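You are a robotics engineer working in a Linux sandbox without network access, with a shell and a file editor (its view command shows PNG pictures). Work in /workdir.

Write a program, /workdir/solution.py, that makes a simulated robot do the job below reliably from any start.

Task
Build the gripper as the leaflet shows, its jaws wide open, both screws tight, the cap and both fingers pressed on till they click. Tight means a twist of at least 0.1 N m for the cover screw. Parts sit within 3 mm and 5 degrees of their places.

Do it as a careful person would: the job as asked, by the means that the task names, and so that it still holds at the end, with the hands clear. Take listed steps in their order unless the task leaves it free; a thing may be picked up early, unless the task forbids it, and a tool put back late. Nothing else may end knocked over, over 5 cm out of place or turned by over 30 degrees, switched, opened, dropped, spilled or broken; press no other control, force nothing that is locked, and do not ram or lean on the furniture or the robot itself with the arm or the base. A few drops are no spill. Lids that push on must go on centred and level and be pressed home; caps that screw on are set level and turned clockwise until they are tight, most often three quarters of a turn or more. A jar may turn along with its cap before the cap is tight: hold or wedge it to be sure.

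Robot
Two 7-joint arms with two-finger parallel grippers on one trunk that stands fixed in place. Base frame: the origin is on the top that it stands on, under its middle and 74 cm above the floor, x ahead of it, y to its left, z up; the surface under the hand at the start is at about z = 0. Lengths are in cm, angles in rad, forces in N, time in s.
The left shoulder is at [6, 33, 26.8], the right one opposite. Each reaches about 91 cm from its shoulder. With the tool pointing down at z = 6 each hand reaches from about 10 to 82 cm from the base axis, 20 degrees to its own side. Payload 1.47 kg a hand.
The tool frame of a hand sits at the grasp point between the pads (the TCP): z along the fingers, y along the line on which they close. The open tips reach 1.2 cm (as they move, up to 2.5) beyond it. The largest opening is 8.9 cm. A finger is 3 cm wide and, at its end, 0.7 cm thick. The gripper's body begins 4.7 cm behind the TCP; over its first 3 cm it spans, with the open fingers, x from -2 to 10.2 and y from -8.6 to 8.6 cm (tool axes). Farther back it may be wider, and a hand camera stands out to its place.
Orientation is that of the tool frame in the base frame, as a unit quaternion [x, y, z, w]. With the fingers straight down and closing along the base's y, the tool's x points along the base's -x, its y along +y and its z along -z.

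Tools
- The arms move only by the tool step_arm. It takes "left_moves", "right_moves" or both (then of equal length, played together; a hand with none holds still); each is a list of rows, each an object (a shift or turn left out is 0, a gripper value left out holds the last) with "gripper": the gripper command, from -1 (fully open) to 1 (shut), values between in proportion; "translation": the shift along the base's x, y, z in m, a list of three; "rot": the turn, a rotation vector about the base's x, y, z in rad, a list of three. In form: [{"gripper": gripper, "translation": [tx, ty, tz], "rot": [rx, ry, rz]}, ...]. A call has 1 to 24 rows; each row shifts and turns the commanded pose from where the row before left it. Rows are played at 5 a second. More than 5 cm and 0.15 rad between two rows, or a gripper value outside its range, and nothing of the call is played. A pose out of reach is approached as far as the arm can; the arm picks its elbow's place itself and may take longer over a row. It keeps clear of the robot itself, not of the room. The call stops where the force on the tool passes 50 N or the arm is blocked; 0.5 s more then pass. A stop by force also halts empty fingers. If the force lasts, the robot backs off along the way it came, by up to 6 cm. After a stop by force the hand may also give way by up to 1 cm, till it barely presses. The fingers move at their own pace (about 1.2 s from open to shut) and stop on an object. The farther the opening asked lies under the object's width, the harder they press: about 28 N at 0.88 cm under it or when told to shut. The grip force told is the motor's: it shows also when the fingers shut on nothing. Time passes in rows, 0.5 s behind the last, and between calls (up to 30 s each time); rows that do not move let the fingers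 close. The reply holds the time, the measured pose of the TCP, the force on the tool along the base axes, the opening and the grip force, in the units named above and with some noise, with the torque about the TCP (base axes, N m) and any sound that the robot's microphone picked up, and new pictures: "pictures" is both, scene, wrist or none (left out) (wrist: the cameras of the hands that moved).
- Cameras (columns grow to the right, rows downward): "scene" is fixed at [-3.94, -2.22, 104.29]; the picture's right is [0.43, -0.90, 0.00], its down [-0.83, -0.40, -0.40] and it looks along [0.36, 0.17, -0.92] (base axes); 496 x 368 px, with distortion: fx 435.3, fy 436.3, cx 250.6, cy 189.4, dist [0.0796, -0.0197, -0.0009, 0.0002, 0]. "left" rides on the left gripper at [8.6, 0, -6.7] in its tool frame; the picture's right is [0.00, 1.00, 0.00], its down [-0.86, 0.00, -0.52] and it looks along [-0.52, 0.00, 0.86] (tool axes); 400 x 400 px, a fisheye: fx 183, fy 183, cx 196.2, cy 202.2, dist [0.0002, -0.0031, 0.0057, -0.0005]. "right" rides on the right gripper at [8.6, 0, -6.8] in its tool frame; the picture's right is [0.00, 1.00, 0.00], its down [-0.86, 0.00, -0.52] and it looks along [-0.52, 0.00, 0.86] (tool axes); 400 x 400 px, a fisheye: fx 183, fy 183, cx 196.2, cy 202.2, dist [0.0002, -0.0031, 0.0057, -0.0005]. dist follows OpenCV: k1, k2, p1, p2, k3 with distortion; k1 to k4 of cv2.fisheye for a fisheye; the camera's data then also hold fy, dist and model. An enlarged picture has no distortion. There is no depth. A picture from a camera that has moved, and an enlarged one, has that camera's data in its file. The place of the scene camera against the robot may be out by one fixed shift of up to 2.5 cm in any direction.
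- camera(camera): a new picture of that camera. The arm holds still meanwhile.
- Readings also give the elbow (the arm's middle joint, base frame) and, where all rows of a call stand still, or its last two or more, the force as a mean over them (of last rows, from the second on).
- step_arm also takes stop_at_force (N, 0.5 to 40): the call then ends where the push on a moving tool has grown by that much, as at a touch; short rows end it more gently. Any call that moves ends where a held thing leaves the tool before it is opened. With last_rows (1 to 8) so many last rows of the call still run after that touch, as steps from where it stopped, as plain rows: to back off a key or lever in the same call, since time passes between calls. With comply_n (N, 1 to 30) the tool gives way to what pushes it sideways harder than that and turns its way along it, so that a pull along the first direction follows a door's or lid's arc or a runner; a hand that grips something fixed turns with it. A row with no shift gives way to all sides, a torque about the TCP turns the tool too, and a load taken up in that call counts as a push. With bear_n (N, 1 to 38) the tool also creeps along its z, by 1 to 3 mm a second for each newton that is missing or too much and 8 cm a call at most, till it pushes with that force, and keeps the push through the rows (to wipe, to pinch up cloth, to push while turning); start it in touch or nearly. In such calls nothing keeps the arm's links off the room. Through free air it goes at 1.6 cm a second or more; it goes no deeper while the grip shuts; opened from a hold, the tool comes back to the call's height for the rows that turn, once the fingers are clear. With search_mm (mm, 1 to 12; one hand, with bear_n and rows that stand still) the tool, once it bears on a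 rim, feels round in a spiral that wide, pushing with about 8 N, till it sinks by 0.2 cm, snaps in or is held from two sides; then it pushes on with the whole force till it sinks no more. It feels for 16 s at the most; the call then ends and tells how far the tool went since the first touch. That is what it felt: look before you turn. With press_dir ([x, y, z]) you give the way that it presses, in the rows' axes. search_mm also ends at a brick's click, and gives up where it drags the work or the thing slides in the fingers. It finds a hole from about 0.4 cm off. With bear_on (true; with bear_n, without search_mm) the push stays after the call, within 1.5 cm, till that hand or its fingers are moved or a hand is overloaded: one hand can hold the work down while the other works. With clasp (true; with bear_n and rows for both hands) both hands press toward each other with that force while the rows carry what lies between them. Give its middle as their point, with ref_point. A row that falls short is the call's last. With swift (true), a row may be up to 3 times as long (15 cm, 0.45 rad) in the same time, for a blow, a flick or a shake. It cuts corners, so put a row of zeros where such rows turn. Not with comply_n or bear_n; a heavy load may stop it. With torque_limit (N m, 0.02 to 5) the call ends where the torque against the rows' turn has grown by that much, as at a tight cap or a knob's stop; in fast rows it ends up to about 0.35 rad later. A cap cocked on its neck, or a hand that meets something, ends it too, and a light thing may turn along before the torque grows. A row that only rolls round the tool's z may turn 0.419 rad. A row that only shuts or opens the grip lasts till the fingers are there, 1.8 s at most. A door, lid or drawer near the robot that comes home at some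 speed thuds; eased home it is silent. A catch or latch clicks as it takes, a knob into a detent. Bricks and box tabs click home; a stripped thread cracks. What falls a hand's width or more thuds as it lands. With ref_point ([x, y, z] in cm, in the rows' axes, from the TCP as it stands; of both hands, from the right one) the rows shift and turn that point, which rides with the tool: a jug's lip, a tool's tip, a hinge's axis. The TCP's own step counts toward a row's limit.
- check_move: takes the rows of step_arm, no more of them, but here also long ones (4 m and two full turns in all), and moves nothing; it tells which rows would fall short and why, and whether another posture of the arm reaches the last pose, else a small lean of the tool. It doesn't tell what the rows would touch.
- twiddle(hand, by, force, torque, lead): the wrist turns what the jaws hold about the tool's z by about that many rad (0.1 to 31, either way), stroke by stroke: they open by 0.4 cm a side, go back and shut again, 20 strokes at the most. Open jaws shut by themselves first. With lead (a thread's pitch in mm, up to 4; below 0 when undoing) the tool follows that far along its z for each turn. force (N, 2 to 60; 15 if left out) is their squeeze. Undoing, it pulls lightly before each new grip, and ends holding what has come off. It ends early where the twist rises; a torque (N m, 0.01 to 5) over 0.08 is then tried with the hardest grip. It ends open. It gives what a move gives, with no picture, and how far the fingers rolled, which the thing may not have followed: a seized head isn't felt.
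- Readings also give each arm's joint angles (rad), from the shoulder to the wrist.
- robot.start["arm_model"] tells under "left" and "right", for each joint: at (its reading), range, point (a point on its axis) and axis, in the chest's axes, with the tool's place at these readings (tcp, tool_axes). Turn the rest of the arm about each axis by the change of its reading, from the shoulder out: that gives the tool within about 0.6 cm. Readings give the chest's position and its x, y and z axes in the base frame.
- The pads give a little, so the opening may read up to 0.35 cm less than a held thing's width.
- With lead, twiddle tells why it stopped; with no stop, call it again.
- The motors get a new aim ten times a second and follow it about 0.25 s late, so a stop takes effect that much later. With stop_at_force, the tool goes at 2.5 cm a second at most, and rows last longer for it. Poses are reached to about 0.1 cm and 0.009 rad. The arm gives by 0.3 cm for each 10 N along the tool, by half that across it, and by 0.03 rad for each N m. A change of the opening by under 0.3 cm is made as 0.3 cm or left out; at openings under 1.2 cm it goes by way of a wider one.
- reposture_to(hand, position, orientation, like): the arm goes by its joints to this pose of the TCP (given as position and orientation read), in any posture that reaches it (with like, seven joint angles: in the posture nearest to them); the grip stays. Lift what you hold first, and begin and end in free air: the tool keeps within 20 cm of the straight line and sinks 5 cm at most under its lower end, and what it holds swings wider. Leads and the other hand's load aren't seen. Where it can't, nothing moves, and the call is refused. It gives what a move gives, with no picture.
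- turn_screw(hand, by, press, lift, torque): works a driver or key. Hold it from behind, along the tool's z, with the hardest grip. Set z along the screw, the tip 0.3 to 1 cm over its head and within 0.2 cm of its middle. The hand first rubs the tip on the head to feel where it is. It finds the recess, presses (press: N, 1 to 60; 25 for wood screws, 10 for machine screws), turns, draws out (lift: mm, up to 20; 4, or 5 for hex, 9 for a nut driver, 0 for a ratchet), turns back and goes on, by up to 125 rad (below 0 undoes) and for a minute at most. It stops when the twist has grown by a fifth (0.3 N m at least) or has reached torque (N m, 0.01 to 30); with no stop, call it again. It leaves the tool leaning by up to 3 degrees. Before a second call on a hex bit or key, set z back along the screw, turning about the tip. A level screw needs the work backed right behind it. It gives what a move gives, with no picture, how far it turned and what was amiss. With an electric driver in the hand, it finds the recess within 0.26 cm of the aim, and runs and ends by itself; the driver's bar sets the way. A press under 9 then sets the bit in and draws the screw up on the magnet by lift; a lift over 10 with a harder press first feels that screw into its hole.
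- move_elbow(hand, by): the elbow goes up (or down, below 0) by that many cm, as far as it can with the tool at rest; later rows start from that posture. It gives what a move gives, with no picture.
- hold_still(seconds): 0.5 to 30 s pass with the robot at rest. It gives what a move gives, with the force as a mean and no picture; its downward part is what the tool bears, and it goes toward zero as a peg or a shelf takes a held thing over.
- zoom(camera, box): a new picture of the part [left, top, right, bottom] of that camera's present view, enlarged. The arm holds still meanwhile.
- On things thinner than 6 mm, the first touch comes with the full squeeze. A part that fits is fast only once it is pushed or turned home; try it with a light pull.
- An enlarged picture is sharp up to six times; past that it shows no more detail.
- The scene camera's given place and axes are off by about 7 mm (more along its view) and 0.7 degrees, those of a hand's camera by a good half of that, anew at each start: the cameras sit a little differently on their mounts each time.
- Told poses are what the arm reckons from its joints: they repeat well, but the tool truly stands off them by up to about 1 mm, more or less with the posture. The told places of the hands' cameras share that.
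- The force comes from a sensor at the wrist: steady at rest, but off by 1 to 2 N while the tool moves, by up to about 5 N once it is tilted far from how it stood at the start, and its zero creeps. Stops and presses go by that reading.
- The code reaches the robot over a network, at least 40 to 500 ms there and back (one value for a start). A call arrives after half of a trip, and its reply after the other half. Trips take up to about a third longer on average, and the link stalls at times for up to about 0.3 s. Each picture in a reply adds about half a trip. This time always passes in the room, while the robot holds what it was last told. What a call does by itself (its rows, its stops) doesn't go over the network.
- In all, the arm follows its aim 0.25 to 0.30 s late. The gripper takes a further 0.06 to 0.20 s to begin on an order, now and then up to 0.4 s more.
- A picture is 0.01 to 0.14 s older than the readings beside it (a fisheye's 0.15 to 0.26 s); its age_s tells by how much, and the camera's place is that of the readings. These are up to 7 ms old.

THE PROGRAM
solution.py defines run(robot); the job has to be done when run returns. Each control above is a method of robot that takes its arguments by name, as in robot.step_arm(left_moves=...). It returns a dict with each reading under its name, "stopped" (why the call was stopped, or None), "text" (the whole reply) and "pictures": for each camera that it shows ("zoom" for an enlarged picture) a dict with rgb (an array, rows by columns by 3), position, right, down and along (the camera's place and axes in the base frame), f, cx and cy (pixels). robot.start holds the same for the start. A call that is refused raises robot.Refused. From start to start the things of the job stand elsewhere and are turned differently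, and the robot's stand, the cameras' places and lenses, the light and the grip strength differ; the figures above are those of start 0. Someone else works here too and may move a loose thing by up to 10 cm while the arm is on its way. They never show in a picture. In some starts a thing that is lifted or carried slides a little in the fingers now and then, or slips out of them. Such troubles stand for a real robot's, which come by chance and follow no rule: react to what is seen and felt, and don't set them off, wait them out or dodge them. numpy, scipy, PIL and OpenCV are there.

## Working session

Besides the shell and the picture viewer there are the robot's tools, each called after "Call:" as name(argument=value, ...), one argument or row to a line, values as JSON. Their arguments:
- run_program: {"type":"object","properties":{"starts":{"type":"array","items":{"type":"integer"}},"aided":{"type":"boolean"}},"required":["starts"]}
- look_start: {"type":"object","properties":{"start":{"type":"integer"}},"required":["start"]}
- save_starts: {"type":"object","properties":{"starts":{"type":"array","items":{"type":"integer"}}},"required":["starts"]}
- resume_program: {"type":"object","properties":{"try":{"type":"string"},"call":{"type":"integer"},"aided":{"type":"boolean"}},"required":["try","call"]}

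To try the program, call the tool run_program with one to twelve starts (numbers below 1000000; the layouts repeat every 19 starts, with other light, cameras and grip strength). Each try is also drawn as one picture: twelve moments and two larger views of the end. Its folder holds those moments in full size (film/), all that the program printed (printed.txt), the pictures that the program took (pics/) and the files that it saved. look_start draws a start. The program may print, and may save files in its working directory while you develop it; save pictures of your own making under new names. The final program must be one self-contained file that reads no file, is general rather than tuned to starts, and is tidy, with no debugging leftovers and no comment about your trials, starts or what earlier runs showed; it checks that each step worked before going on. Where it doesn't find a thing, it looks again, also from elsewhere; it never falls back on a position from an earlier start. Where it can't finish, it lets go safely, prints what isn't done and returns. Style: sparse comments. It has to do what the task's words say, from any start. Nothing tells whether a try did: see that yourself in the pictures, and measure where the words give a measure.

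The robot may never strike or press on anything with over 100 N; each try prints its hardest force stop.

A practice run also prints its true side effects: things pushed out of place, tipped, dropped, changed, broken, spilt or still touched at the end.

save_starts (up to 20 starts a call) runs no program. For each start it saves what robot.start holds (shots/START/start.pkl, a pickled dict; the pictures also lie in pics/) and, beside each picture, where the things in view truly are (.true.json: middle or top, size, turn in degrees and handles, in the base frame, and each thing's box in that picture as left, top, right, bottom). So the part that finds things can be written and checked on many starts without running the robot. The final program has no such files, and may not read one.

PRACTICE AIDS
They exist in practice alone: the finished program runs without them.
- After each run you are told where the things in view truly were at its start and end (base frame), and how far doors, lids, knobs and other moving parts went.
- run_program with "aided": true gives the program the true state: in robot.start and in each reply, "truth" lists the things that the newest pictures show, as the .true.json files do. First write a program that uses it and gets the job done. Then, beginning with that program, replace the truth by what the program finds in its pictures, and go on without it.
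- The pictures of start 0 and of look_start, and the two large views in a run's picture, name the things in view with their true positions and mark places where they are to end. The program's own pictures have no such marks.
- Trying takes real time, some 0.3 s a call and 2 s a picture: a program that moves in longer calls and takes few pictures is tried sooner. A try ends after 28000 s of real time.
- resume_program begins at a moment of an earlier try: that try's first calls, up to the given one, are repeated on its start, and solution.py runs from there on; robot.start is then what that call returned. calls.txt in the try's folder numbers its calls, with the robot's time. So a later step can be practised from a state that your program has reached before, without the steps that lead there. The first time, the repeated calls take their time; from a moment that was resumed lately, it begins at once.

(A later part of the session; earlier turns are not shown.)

```bash
cd /workdir && grep -v " travel " runs/013_start0/trace.txt | cut -c1-230
```

```text
c3 v0 t5 cpu0   reply zoom {'1.24 times; it has an f, cx and cy of its own': ''}
c6 v1 t10 cpu0   reply zoom {'2.06 times; it has an f, cx and cy of its own': ''}
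c7 v2 t10 cpu0   reply zoom {'2.55 times; it has an f, cx and cy of its own': ''}
c8 v3 t10 cpu0   reply zoom {'2.07 times; it has an f, cx and cy of its own': ''}
c10 v4 t13 cpu1   reply zoom {'2.02 times; it has an f, cx and cy of its own': ''}
c11 v5 t13 cpu1   reply zoom {'2.53 times; it has an f, cx and cy of its own': ''}
c12 v6 t13 cpu1   reply zoom {'2.07 times; it has an f, cx and cy of its own': ''}
c14 v7 t16 cpu1   reply zoom {'2.03 times; it has an f, cx and cy of its own': ''}
c15 v8 t16 cpu1   reply zoom {'2.54 times; it has an f, cx and cy of its own': ''}
c16 v9 t16 cpu1   reply zoom {'2.07 times; it has an f, cx and cy of its own': ''}
c18 v10 t19 cpu1   reply zoom {'2.04 times; it has an f, cx and cy of its own': ''}
c19 v11 t19 cpu1   reply zoom {'2.54 times; it has an f, cx and cy of its own': ''}
c20 v12 t19 cpu1   reply zoom {'2.05 times; it has an f, cx and cy of its own': ''}
c23 v13 t25 cpu1   reply zoom {'1.24 times; it has an f, cx and cy of its own': ''}
c26 v14 t29 cpu1   reply zoom {'2.06 times; it has an f, cx and cy of its own': ''}
c27 v15 t29 cpu1   reply zoom {'2.52 times; it has an f, cx and cy of its own': ''}
c28 v16 t29 cpu1   reply zoom {'2.08 times; it has an f, cx and cy of its own': ''}
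c30 v17 t32 cpu1   reply zoom {'2.05 times; it has an f, cx and cy of its own': ''}
c31 v18 t32 cpu1   reply zoom {'2.51 times; it has an f, cx and cy of its own': ''}
c32 v19 t32 cpu1   reply zoom {'2.07 times; it has an f, cx and cy of its own': ''}
c34 v20 t36 cpu1   reply zoom {'2.02 times; it has an f, cx and cy of its own': ''}
c35 v21 t36 cpu1   reply zoom {'2.53 times; it has an f, cx and cy of its own': ''}
c36 v22 t36 cpu1   reply zoom {'2.06 times; it has an f, cx and cy of its own': ''}
c38 v23 t39 cpu1   reply zoom {'2.02 times; it has an f, cx and cy of its own': ''}
c39 v24 t39 cpu1   reply zoom {'2.54 times; it has an f, cx and cy of its own': ''}
c40 v25 t39 cpu1   reply zoom {'2.06 times; it has an f, cx and cy of its own': ''}
c41 v26 t43 cpu1 big leaflet [ 53.17   7.39   0.04 -90.2   60.17] 0.88 134.86 1.00
c41 v26 t43 cpu3 big body [32.37  8.19 -0.15 77.98  0.07] 0.88 116.58 0.91
c44 v26 t50 cpu3   reply zoom {'3.03 times; it has an f, cx and cy of its own': ''}
c47 v27 t55 cpu3   reply zoom {'2.04 times; it has an f, cx and cy of its own': ''}
c49 v28 t58 cpu3   reply zoom {'2.03 times; it has an f, cx and cy of its own': ''}
c51 v29 t60 cpu3   reply zoom {'2.45 times; it has an f, cx and cy of its own': ''}
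c53 v30 t62 cpu3   reply zoom {'2.03 times; it has an f, cx and cy of its own': ''}
c55 v31 t65 cpu4   reply zoom {'3.05 times; it has an f, cx and cy of its own': ''}
c55 v32 t65 cpu4 calibrate left 6 [-0.42  0.19 -0.97 -0.22 -0.02  0.1 ] [31.99  8.41 -0.06 77.98  0.08] 0.84
c60 v32 t76 cpu4   reply zoom {'3.03 times; it has an f, cx and cy of its own': ''}
c62 v33 t79 cpu4   reply zoom {'2.03 times; it has an f, cx and cy of its own': ''}
c66 v34 t87 cpu5   reply zoom {'2.02 times; it has an f, cx and cy of its own': ''}
c68 v35 t90 cpu5   reply zoom {'2.45 times; it has an f, cx and cy of its own': ''}
c70 v36 t92 cpu5   reply zoom {'2.01 times; it has an f, cx and cy of its own': ''}
c73 v37 t96 cpu5   reply zoom {'3.03 times; it has an f, cx and cy of its own': ''}
c73 v38 t96 cpu5 calibrate right 6 [-0.26 -0.22 -0.81 -0.08  0.12  0.1 ] [32.15  8.42 -0.03 77.77  0.1 ] 0.82
c75 v38 t104 cpu7 big cover board [ 36.82 -16.52  -0.09 -89.97   0.06] 0.74 272.50 0.87
c75 v38 t104 cpu8 big jaw board [ 36.66  36.46  -0.05 -90.04   0.01] 0.75 175.34 1.00
c75 v38 t104 cpu10 big screwdriver [ 44.34 -26.58   1.26  90.16  84.86] 0.78 64.57 1.00
c75 v38 t104 cpu10 big cover [ 35.3  -13.54   0.88  89.81   0.02] 0.95 92.31 0.92
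c75 v38 t104 cpu25 candidate slide [29.63 41.79  2.62] 0.90
c75 v38 t104 cpu25 candidate slide [21.23 37.88  2.07] 0.84
c75 v38 t104 cpu25 candidate pad [43.89 18.36  1.55] 0.84
c75 v38 t104 cpu25 candidate bush [ 34.88 -33.55   0.76] 0.81
c75 v38 t104 cpu25 candidate pad [63.28 38.37  1.5 ] 0.79
c75 v38 t104 cpu25 candidate screw [22.49  6.48  0.33] 0.76
c75 v38 t104 cpu25 candidate cap [22.13  2.36  0.71] 0.74
c75 v38 t104 cpu25 candidate finger [41.78 31.85  1.95] 0.70
c75 v38 t104 cpu25 candidate pinion [14.58 -6.    1.34] 0.69
c75 v38 t104 cpu25 candidate finger [29.8  21.95  0.85] 0.69
c75 v38 t104 cpu25 candidate screw [41.34  4.97  0.35] 0.67
c75 v38 t104 cpu25 candidate screw [24.78 47.93  0.33] 0.53
c75 v38 t104 cpu25 candidate bush [43.02 -7.81  1.99] 0.49
c75 v38 t104 cpu25 candidate bush [6.67 1.34 1.16] 0.41
c75 v38 t104 cpu25 candidate screw [49.29 47.93  0.33] 0.30
c75 v38 t104 cpu25 candidate bush [31.88 24.04  2.  ] 0.27
c75 v38 t104 cpu25 candidate finger [45.13 -5.06  1.9 ] 0.26
c75 v38 t104 cpu25 candidate screw [24.38 -5.09  0.4 ] 0.22
c75 v38 t104 cpu25 candidate screw [ 49.45 -28.19   0.5 ] 0.21
c75 v38 t104 cpu25 candidate bush [ 46.89 -25.33   1.13] 0.21
c75 v38 t104 cpu25 candidate screw [ 24.15 -28.12   0.52] 0.20
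c75 v38 t104 cpu25 candidate screw [49.24 -5.42  1.28] 0.19
c75 v38 t104 cpu25 checkpoint slide2
c77 v38 t126 cpu25   reply zoom {'3.05 times; it has an f, cx and cy of its own': ''}
c80 v39 t130 cpu25   reply zoom {'3.02 times; it has an f, cx and cy of its own': ''}
c82 v40 t133 cpu25   reply zoom {'3.05 times; it has an f, cx and cy of its own': ''}
c82 v41 t133 cpu26 identify slide 0.81/98.3 0.81/98.3
c82 v41 t133 cpu26 inspect left slide 3 [ 29.7   44.39   0.9  -90.08   0.25] True [ 29.71  44.39   0.9  -90.11   0.13] low 0.89 0.81 0.88
c82 v41 t133 cpu27 pick left slide cost 0.67 grasp [ -0.     0.6    4.34  90.   180.  ] tool [ 30.31  44.39   5.24  -0.11 179.87]
c83 v41 t136 cpu27   reply step_arm {"left joints allow a turn about the tool's z of": [2.967, -3.316]}
c85 v41 t138 cpu27   reply zoom {'3.29 times; it has an f, cx and cy of its own': ''}
c85 v42 t138 cpu27 last look [ 0.02  0.   -0.01  0.04  0.06  0.07] 0.77 76.21
c86 v42 t140 cpu27   reply step_arm {"left joints allow a turn about the tool's z of": [3.491, -4.189]}
c87 v42 t143 cpu27   reply step_arm {"left joints allow a turn about the tool's z of": [3.316, -4.014]}
c87 v42 t143 cpu27 down [-0.04  0.03  0.04 -0.02 -0.08 -0.2 ] [0.1 0.1 0.1]
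c88 v42 t145 cpu27   reply step_arm {"left joints allow a turn about the tool's z of": [3.316, -4.014]}
c89 v42 t146 cpu27   reply step_arm {"left joints allow a turn about the tool's z of": [3.316, -4.014]}
c89 v42 t146 cpu27 closed left slide gap 0.99 width 1.00 [0.2 0.1 0.1]
c90 v42 t147 cpu27   reply step_arm {"left joints allow a turn about the tool's z of": [3.316, -4.014]}
c91 v42 t149 cpu27   reply step_arm {"left joints allow a turn about the tool's z of": [3.491, -4.363]}
c96 v42 t156 cpu27   reply zoom {'2.34 times; it has an f, cx and cy of its own': ''}
c96 v43 t156 cpu27 held [ 0.4  -0.05  0.31  0.28  4.56  0.15] 0.78 49.51
c97 v43 t156 cpu27   reply zoom {'2.01 times; it has an f, cx and cy of its own': ''}
c97 v44 t156 cpu27 compare held [ 0.01 -0.01 -0.01 -0.43  0.72  0.12] 0.76 51.71 body [-0.22  0.   -0.05 -0.    0.15  0.19] 0.80 drift [0. 0. 0.]
c98 v44 t158 cpu27   reply step_arm {"left joints allow a turn about the tool's z of": [0.698, -6.283]}
c101 v44 t162 cpu27   reply zoom {'2.54 times; it has an f, cx and cy of its own': ''}
c102 v45 t162 cpu27   reply zoom {'3.68 times; it has an f, cx and cy of its own': ''}
c102 v46 t162 cpu27 compare held [-0.07 -0.03  0.    0.18 -0.23 -0.03] 0.78 95.91 body [-0.    0.02  0.02 -0.04  0.01 -0.1 ] 0.73 drift [-0.18  0.03 -0.05]
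c103 v46 t165 cpu27   reply step_arm {"left joints allow a turn about the tool's z of": [0.698, -5.585]}
c104 v46 t165 cpu27   reply zoom {'2.72 times; it has an f, cx and cy of its own': ''}
c105 v47 t165 cpu27   reply zoom {'4.05 times; it has an f, cx and cy of its own': ''}
c105 v48 t165 cpu27 compare held [ 0.    0.04 -0.01 -0.1  -0.02  0.04] 0.80 91.81 body [ 0.02  0.01  0.   -0.06 -0.1  -0.02] 0.74 drift [-0.17  0.01 -0.04]
c105 v48 t165 cpu27   error [ 0.03  0.02 -0.04 -0.21  0.11 -0.03] aim [ 0.04  0.03 -0.03 -0.05  0.16 -0.04]
c106 v48 t167 cpu27   reply step_arm {"left joints allow a turn about the tool's z of": [0.698, -5.585]}
c106 v48 t167 cpu27   error [ 0.03  0.03 -0.02 -0.21  0.11 -0.03] [ 0.1  0.1 -0.2]
c107 v48 t171 cpu27   reply step_arm {'stopped': "stopped in row 13 (left hand): the force on the tool changed by as much as was asked; the commanded pose now lies on the row's line, as far along as the tool got", "left joints all
c108 v48 t173 cpu27   reply step_arm {"left joints allow a turn about the tool's z of": [0.698, -5.585]}
c108 v48 t173 cpu27   descent left 0.09 [ 0.01  0.02 -0.09 -0.21  0.11 -0.03] [0.4 0.3 0.5]
c109 v48 t173 cpu27   reply zoom {'2.44 times; it has an f, cx and cy of its own': ''}
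c110 v49 t173 cpu27   reply zoom {'4.05 times; it has an f, cx and cy of its own': ''}
c111 v50 t175 cpu27   reply step_arm {"left joints allow a turn about the tool's z of": [0.698, -5.585]}
c112 v50 t176 cpu27   reply step_arm {"left joints allow a turn about the tool's z of": [0.698, -5.585]}
c113 v50 t178 cpu27   reply step_arm {"left joints allow a turn about the tool's z of": [0.698, -6.283]}
c114 v50 t178 cpu27   reply zoom {'3.12 times; it has an f, cx and cy of its own': ''}
c115 v51 t178 cpu27   reply zoom {'4.22 times; it has an f, cx and cy of its own': ''}
c115 v52 t178 cpu27 verify slide [-0.02 -0.03  0.09  0.15 -0.16 -0.02] 0.81 0.73 body [31.95  8.42 -0.1  77.89  0.29]
c117 v52 t184 cpu27 checkpoint slide1
c119 v52 t186 cpu28   reply zoom {'3.05 times; it has an f, cx and cy of its own': ''}
c122 v53 t191 cpu28   reply zoom {'3.05 times; it has an f, cx and cy of its own': ''}
c124 v54 t194 cpu28   reply zoom {'3.05 times; it has an f, cx and cy of its own': ''}
c124 v55 t194 cpu30 identify slide 0.82/90.7 0.82/91.3 0.82/90.6
c124 v55 t194 cpu30 inspect left slide 3 [ 19.12  38.32   0.1  -10.92   8.91] False [ 19.12  38.32   0.1  -10.92   8.91] low -0.03 0.82 0.90
c124 v55 t194 cpu30 pick left slide cost 1.94 grasp [  0.2   -0.     4.36 180.   135.  ] tool [ 18.65  38.42   4.44 168.98 143.91]
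c125 v55 t198 cpu30   reply step_arm {"left joints allow a turn about the tool's z of": [4.712, -2.967]}
c128 v55 t203 cpu30   reply zoom {'3.18 times; it has an f, cx and cy of its own': ''}
c128 v56 t203 cpu30 last look [-0.02  0.02  0.02 -0.06 -0.13  0.32] 0.79 24.21
c129 v56 t205 cpu30   reply step_arm {"left joints allow a turn about the tool's z of": [6.109, -1.396]}
c130 v56 t208 cpu30   reply step_arm {"left joints allow a turn about the tool's z of": [6.109, -0.175]}
c130 v56 t208 cpu30 down [-0.01 -0.01 -0.03 -0.23  0.09 -0.23] [0.3 0.  0.8]
c131 v56 t210 cpu30   reply step_arm {"left joints allow a turn about the tool's z of": [6.109, -0.175]}
c132 v56 t211 cpu30   reply step_arm {"left joints allow a turn about the tool's z of": [6.109, -0.175]}
c132 v56 t211 cpu30 closed left slide gap 0.99 width 1.00 [0.2 0.1 0.8]
c133 v56 t212 cpu30   reply step_arm {"left joints allow a turn about the tool's z of": [6.109, -0.698]}
c134 v56 t214 cpu30   reply step_arm {"left joints allow a turn about the tool's z of": [6.283, -0.524]}
c139 v56 t222 cpu31   reply zoom {'2.05 times; it has an f, cx and cy of its own': ''}
c139 v57 t222 cpu31 held [ 0.01 -0.04 -0.19 -0.43  0.44 -0.05] 0.80 10.41
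c140 v57 t222 cpu31   reply zoom {'1.90 times; it has an f, cx and cy of its own': ''}
c140 v58 t222 cpu31 compare held [ 0.06 -0.   -0.05 -0.19  0.45 -0.02] 0.76 10.41 body [ 0.02  0.03  0.05  0.03  0.01 -0.14] 0.77 drift [ 0. -0. -0.]
c141 v58 t224 cpu31   reply step_arm {"left joints allow a turn about the tool's z of": [5.76, -0.349]}
c144 v58 t228 cpu31   reply zoom {'2.41 times; it has an f, cx and cy of its own': ''}
c145 v59 t228 cpu31   reply zoom {'4.81 times; it has an f, cx and cy of its own': ''}
c145 v60 t228 cpu31 compare held [-0.25 -0.05  0.2   0.82 -1.44 -0.38] 0.74 76.11 body [ 0.08  0.03  0.03  0.03 -0.05  0.41] 0.74 drift [-0.1   0.04 -0.04]
c146 v60 t230 cpu31   reply step_arm {"left joints allow a turn about the tool's z of": [5.76, -0.349]}
c147 v60 t230 cpu31   reply zoom {'2.63 times; it has an f, cx and cy of its own': ''}
c148 v61 t230 cpu31   reply zoom {'5.33 times; it has an f, cx and cy of its own': ''}
c148 v62 t230 cpu31 compare held [ 0.08  0.   -0.01  0.    0.46  0.15] 0.74 75.01 body [-0.02 -0.01  0.03  0.07 -0.12 -0.13] 0.73 drift [-0.16  0.04 -0.02]
c148 v62 t230 cpu31   error [-0.02 -0.   -0.06 -0.39 -0.34  0.14] aim [ 0.04  0.03 -0.03  0.01 -0.21  0.17]
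c149 v62 t233 cpu31   reply step_arm {"left joints allow a turn about the tool's z of": [5.76, -0.349]}
c149 v62 t233 cpu31   error [-0.05 -0.02  0.02  0.01 -0.02  0.12] [ 0.1 -0.2  0.1]
c150 v62 t236 cpu31   reply step_arm {"left joints allow a turn about the tool's z of": [5.76, -0.349]}
c150 v62 t236 cpu31   descent left 0.07 [-0.03  0.03 -0.07 -0.01 -0.23  0.2 ] [0.3 0.  3. ]
c151 v62 t236 cpu31   reply zoom {'2.35 times; it has an f, cx and cy of its own': ''}
c152 v63 t236 cpu31   reply zoom {'5.33 times; it has an f, cx and cy of its own': ''}
c153 v64 t238 cpu31   reply step_arm {"left joints allow a turn about the tool's z of": [5.76, -0.349]}
c154 v64 t240 cpu31   reply step_arm {"left joints allow a turn about the tool's z of": [5.76, -0.349]}
c155 v64 t241 cpu31   reply step_arm {"left joints allow a turn about the tool's z of": [5.585, -0.349]}
c156 v64 t241 cpu31   reply zoom {'2.87 times; it has an f, cx and cy of its own': ''}
c157 v65 t241 cpu31   reply zoom {'5.22 times; it has an f, cx and cy of its own': ''}
c157 v66 t241 cpu31 verify slide [-0.08 -0.05  0.09  0.31  0.07 -0.15] 0.79 0.75 body [32.    8.46  0.01 77.97  0.18]
c159 v66 t247 cpu31 checkpoint pinion1
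c163 v66 t253 cpu33   reply zoom {'4.46 times; it has an f, cx and cy of its own': ''}
c166 v67 t258 cpu34   reply zoom {'4.46 times; it has an f, cx and cy of its own': ''}
c168 v68 t261 cpu34   reply zoom {'4.46 times; it has an f, cx and cy of its own': ''}
c168 v69 t261 cpu35 identify pinion 0.65/43.8 0.65/43.8 0.65/43.8
c168 v69 t261 cpu35 inspect left pinion 3 [14.38 -6.01 -0.02 16.28  0.25] True [14.38 -6.01 -0.02 16.25  0.07] low -0.02 0.65 0.74
c168 v69 t261 cpu36 pick left pinion cost 0.69 grasp [ -0.    0.    4.1 180.  180. ] tool [ 14.38  -6.01   4.08 -19.75 179.93]
c169 v69 t265 cpu36   reply step_arm {"left joints allow a turn about the tool's z of": [2.618, -3.491]}
c172 v69 t268 cpu36   reply zoom {'5.80 times; it has an f, cx and cy of its own': ''}
c172 v70 t268 cpu36 last look [ 0.03 -0.01  0.    0.01  0.16 -0.1 ] 0.62 52.31
c173 v70 t271 cpu36   reply step_arm {"left joints allow a turn about the tool's z of": [4.014, -2.094]}
c174 v70 t274 cpu36   reply step_arm {"left joints allow a turn about the tool's z of": [4.189, -2.094]}
c174 v70 t274 cpu36 down [ 0.    0.03 -0.02 -0.01 -0.34  0.26] [-0.1  0.2  0.7]
c175 v70 t275 cpu36   reply step_arm {"left joints allow a turn about the tool's z of": [4.189, -2.094]}
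c176 v70 t277 cpu36   reply step_arm {"left joints allow a turn about the tool's z of": [4.189, -2.094]}
c176 v70 t277 cpu36 closed left pinion gap 1.19 width 1.20 [-0.1  0.2  0.8]
c177 v70 t278 cpu36   reply step_arm {"left joints allow a turn about the tool's z of": [4.189, -2.094]}
c178 v70 t280 cpu36   reply step_arm {"left joints allow a turn about the tool's z of": [4.014, -1.92]}
c180 v70 t282 cpu36   reply zoom {'4.54 times; it has an f, cx and cy of its own': ''}
c180 v71 t282 cpu36 held [-0.01 -0.02  0.06 -0.05  1.32  0.03] 0.69 26.51
c181 v71 t282 cpu36   reply zoom {'2.13 times; it has an f, cx and cy of its own': ''}
c181 v72 t282 cpu36 compare held [-0.11 -0.    0.14 -0.03  0.09  0.  ] 0.76 26.91 body [-0.02 -0.04 -0.05  0.1   0.04 -0.09] 0.84 drift [0. 0. 0.]
c182 v72 t286 cpu36   reply step_arm {"left joints allow a turn about the tool's z of": [5.411, -1.745]}
c183 v72 t286 cpu43   reply zoom {'2.47 times; it has an f, cx and cy of its own': ''}
c183 v73 t286 cpu43 compare held [-0.02  0.02  0.04 -0.15  0.26 -0.06] 0.78 26.81 body [0.02 0.02 0.02 0.07 0.06 0.07] 0.83 drift [-0.  0. -0.]
c184 v73 t294 cpu43   reply step_arm {"left joints allow a turn about the tool's z of": [5.236, -1.745]}
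c185 v73 t294 cpu43   reply zoom {'4.69 times; it has an f, cx and cy of its own': ''}
c185 v74 t294 cpu43 compare held [ 0.1   0.01 -0.14  0.11 -0.11  0.13] 0.68 26.31 body [-0.01  0.    0.01  0.08  0.03  0.06] 0.81 drift [-0. -0. -0.]
c185 v74 t294 cpu43   error [-0.05 -0.09 -0.15  0.23 -0.25  0.39] aim [ 0.05  0.   -0.02  0.17 -0.12  0.2 ]
c186 v74 t297 cpu43   reply step_arm {"left joints allow a turn about the tool's z of": [5.411, -1.745]}
c186 v74 t297 cpu43   error [-0.01  0.    0.02  0.19 -0.14 -0.08] [-0.1 -0.1 -0.5]
c187 v74 t302 cpu43   reply step_arm {"left joints allow a turn about the tool's z of": [5.236, -1.571]}
c188 v74 t306 cpu43   reply step_arm {"left joints allow a turn about the tool's z of": [4.538, -1.571]}
c188 v74 t306 cpu43   descent left 0.02 [ 0.01  0.06 -0.02  0.19 -0.14 -0.08] [-0.1  0.1  1.3]
c189 v74 t306 cpu44   reply zoom {'3.33 times; it has an f, cx and cy of its own': ''}
c190 v75 t306 cpu44   reply zoom {'3.20 times; it has an f, cx and cy of its own': ''}
c191 v76 t309 cpu44   reply step_arm {"left joints allow a turn about the tool's z of": [4.538, -1.571]}
c192 v76 t310 cpu44   reply step_arm {"left joints allow a turn about the tool's z of": [4.538, -1.571]}
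c193 v76 t312 cpu44   reply step_arm {"left joints allow a turn about the tool's z of": [5.411, -1.745]}
c194 v76 t312 cpu44   reply zoom {'4.29 times; it has an f, cx and cy of its own': ''}
c194 v77 t312 cpu44 verify pinion [-0.08  0.03 -0.04  0.    0.1   0.36] 0.67 0.80 body [32.02  8.47  0.06 77.93  0.15]
c194 v77 t312 cpu44 checkpoint cover1
c199 v77 t320 cpu44   reply zoom {'2.32 times; it has an f, cx and cy of its own': ''}
c202 v78 t325 cpu44   reply zoom {'2.31 times; it has an f, cx and cy of its own': ''}
c204 v79 t328 cpu44   reply zoom {'2.34 times; it has an f, cx and cy of its own': ''}
c204 v80 t328 cpu44 identify cover 0.85/140.3 0.85/140.3
c204 v80 t328 cpu44 inspect right cover 3 [ 35.34 -13.54   0.86  89.8    0.08] True [ 35.34 -13.54   0.86  89.8    0.06] low 0.86 0.85 0.90
c204 v80 t328 cpu45 pick right cover cost 2.53 grasp [ -0.     0.     2.32 180.   180.  ] tool [ 35.34 -13.54   3.18 -90.2  179.94]
c205 v80 t331 cpu45   reply step_arm {"right joints allow a turn about the tool's z of": [3.491, -2.443]}
c209 v80 t337 cpu45   reply zoom {'2.00 times; it has an f, cx and cy of its own': ''}
c209 v81 t337 cpu45 last look [-0.01  0.   -0.    0.04 -0.    0.05] 0.88 88.66
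c210 v81 t339 cpu45   reply step_arm {"right joints allow a turn about the tool's z of": [0.873, -5.236]}
c211 v81 t342 cpu45   reply step_arm {"right joints allow a turn about the tool's z of": [0.873, -5.236]}
c211 v81 t342 cpu45 down [-0.02  0.01  0.04 -0.23  0.11 -0.01] [0.3 0.2 0.2]
c212 v81 t344 cpu45   reply step_arm {"right joints allow a turn about the tool's z of": [0.873, -5.236]}
c213 v81 t346 cpu45   reply step_arm {"right joints allow a turn about the tool's z of": [0.873, -5.236]}
c213 v81 t346 cpu45 closed right cover gap 5.80 width 5.80 [-0.3  0.1  1.1]
c214 v81 t347 cpu45   reply step_arm {"right joints allow a turn about the tool's z of": [0.873, -5.236]}
c215 v81 t348 cpu45   reply step_arm {"right joints allow a turn about the tool's z of": [0.873, -5.236]}
c217 v81 t351 cpu45   reply reposture_to {'stopped': 'stopped (right hand): the held thing left the tool; the commanded pose is now the measured one', 'heard': 'thud', 'stopped (right hand)': 'the held thing left the tool; the com
c220 v81 t357 cpu45 FAILED the cover left the jaws
```

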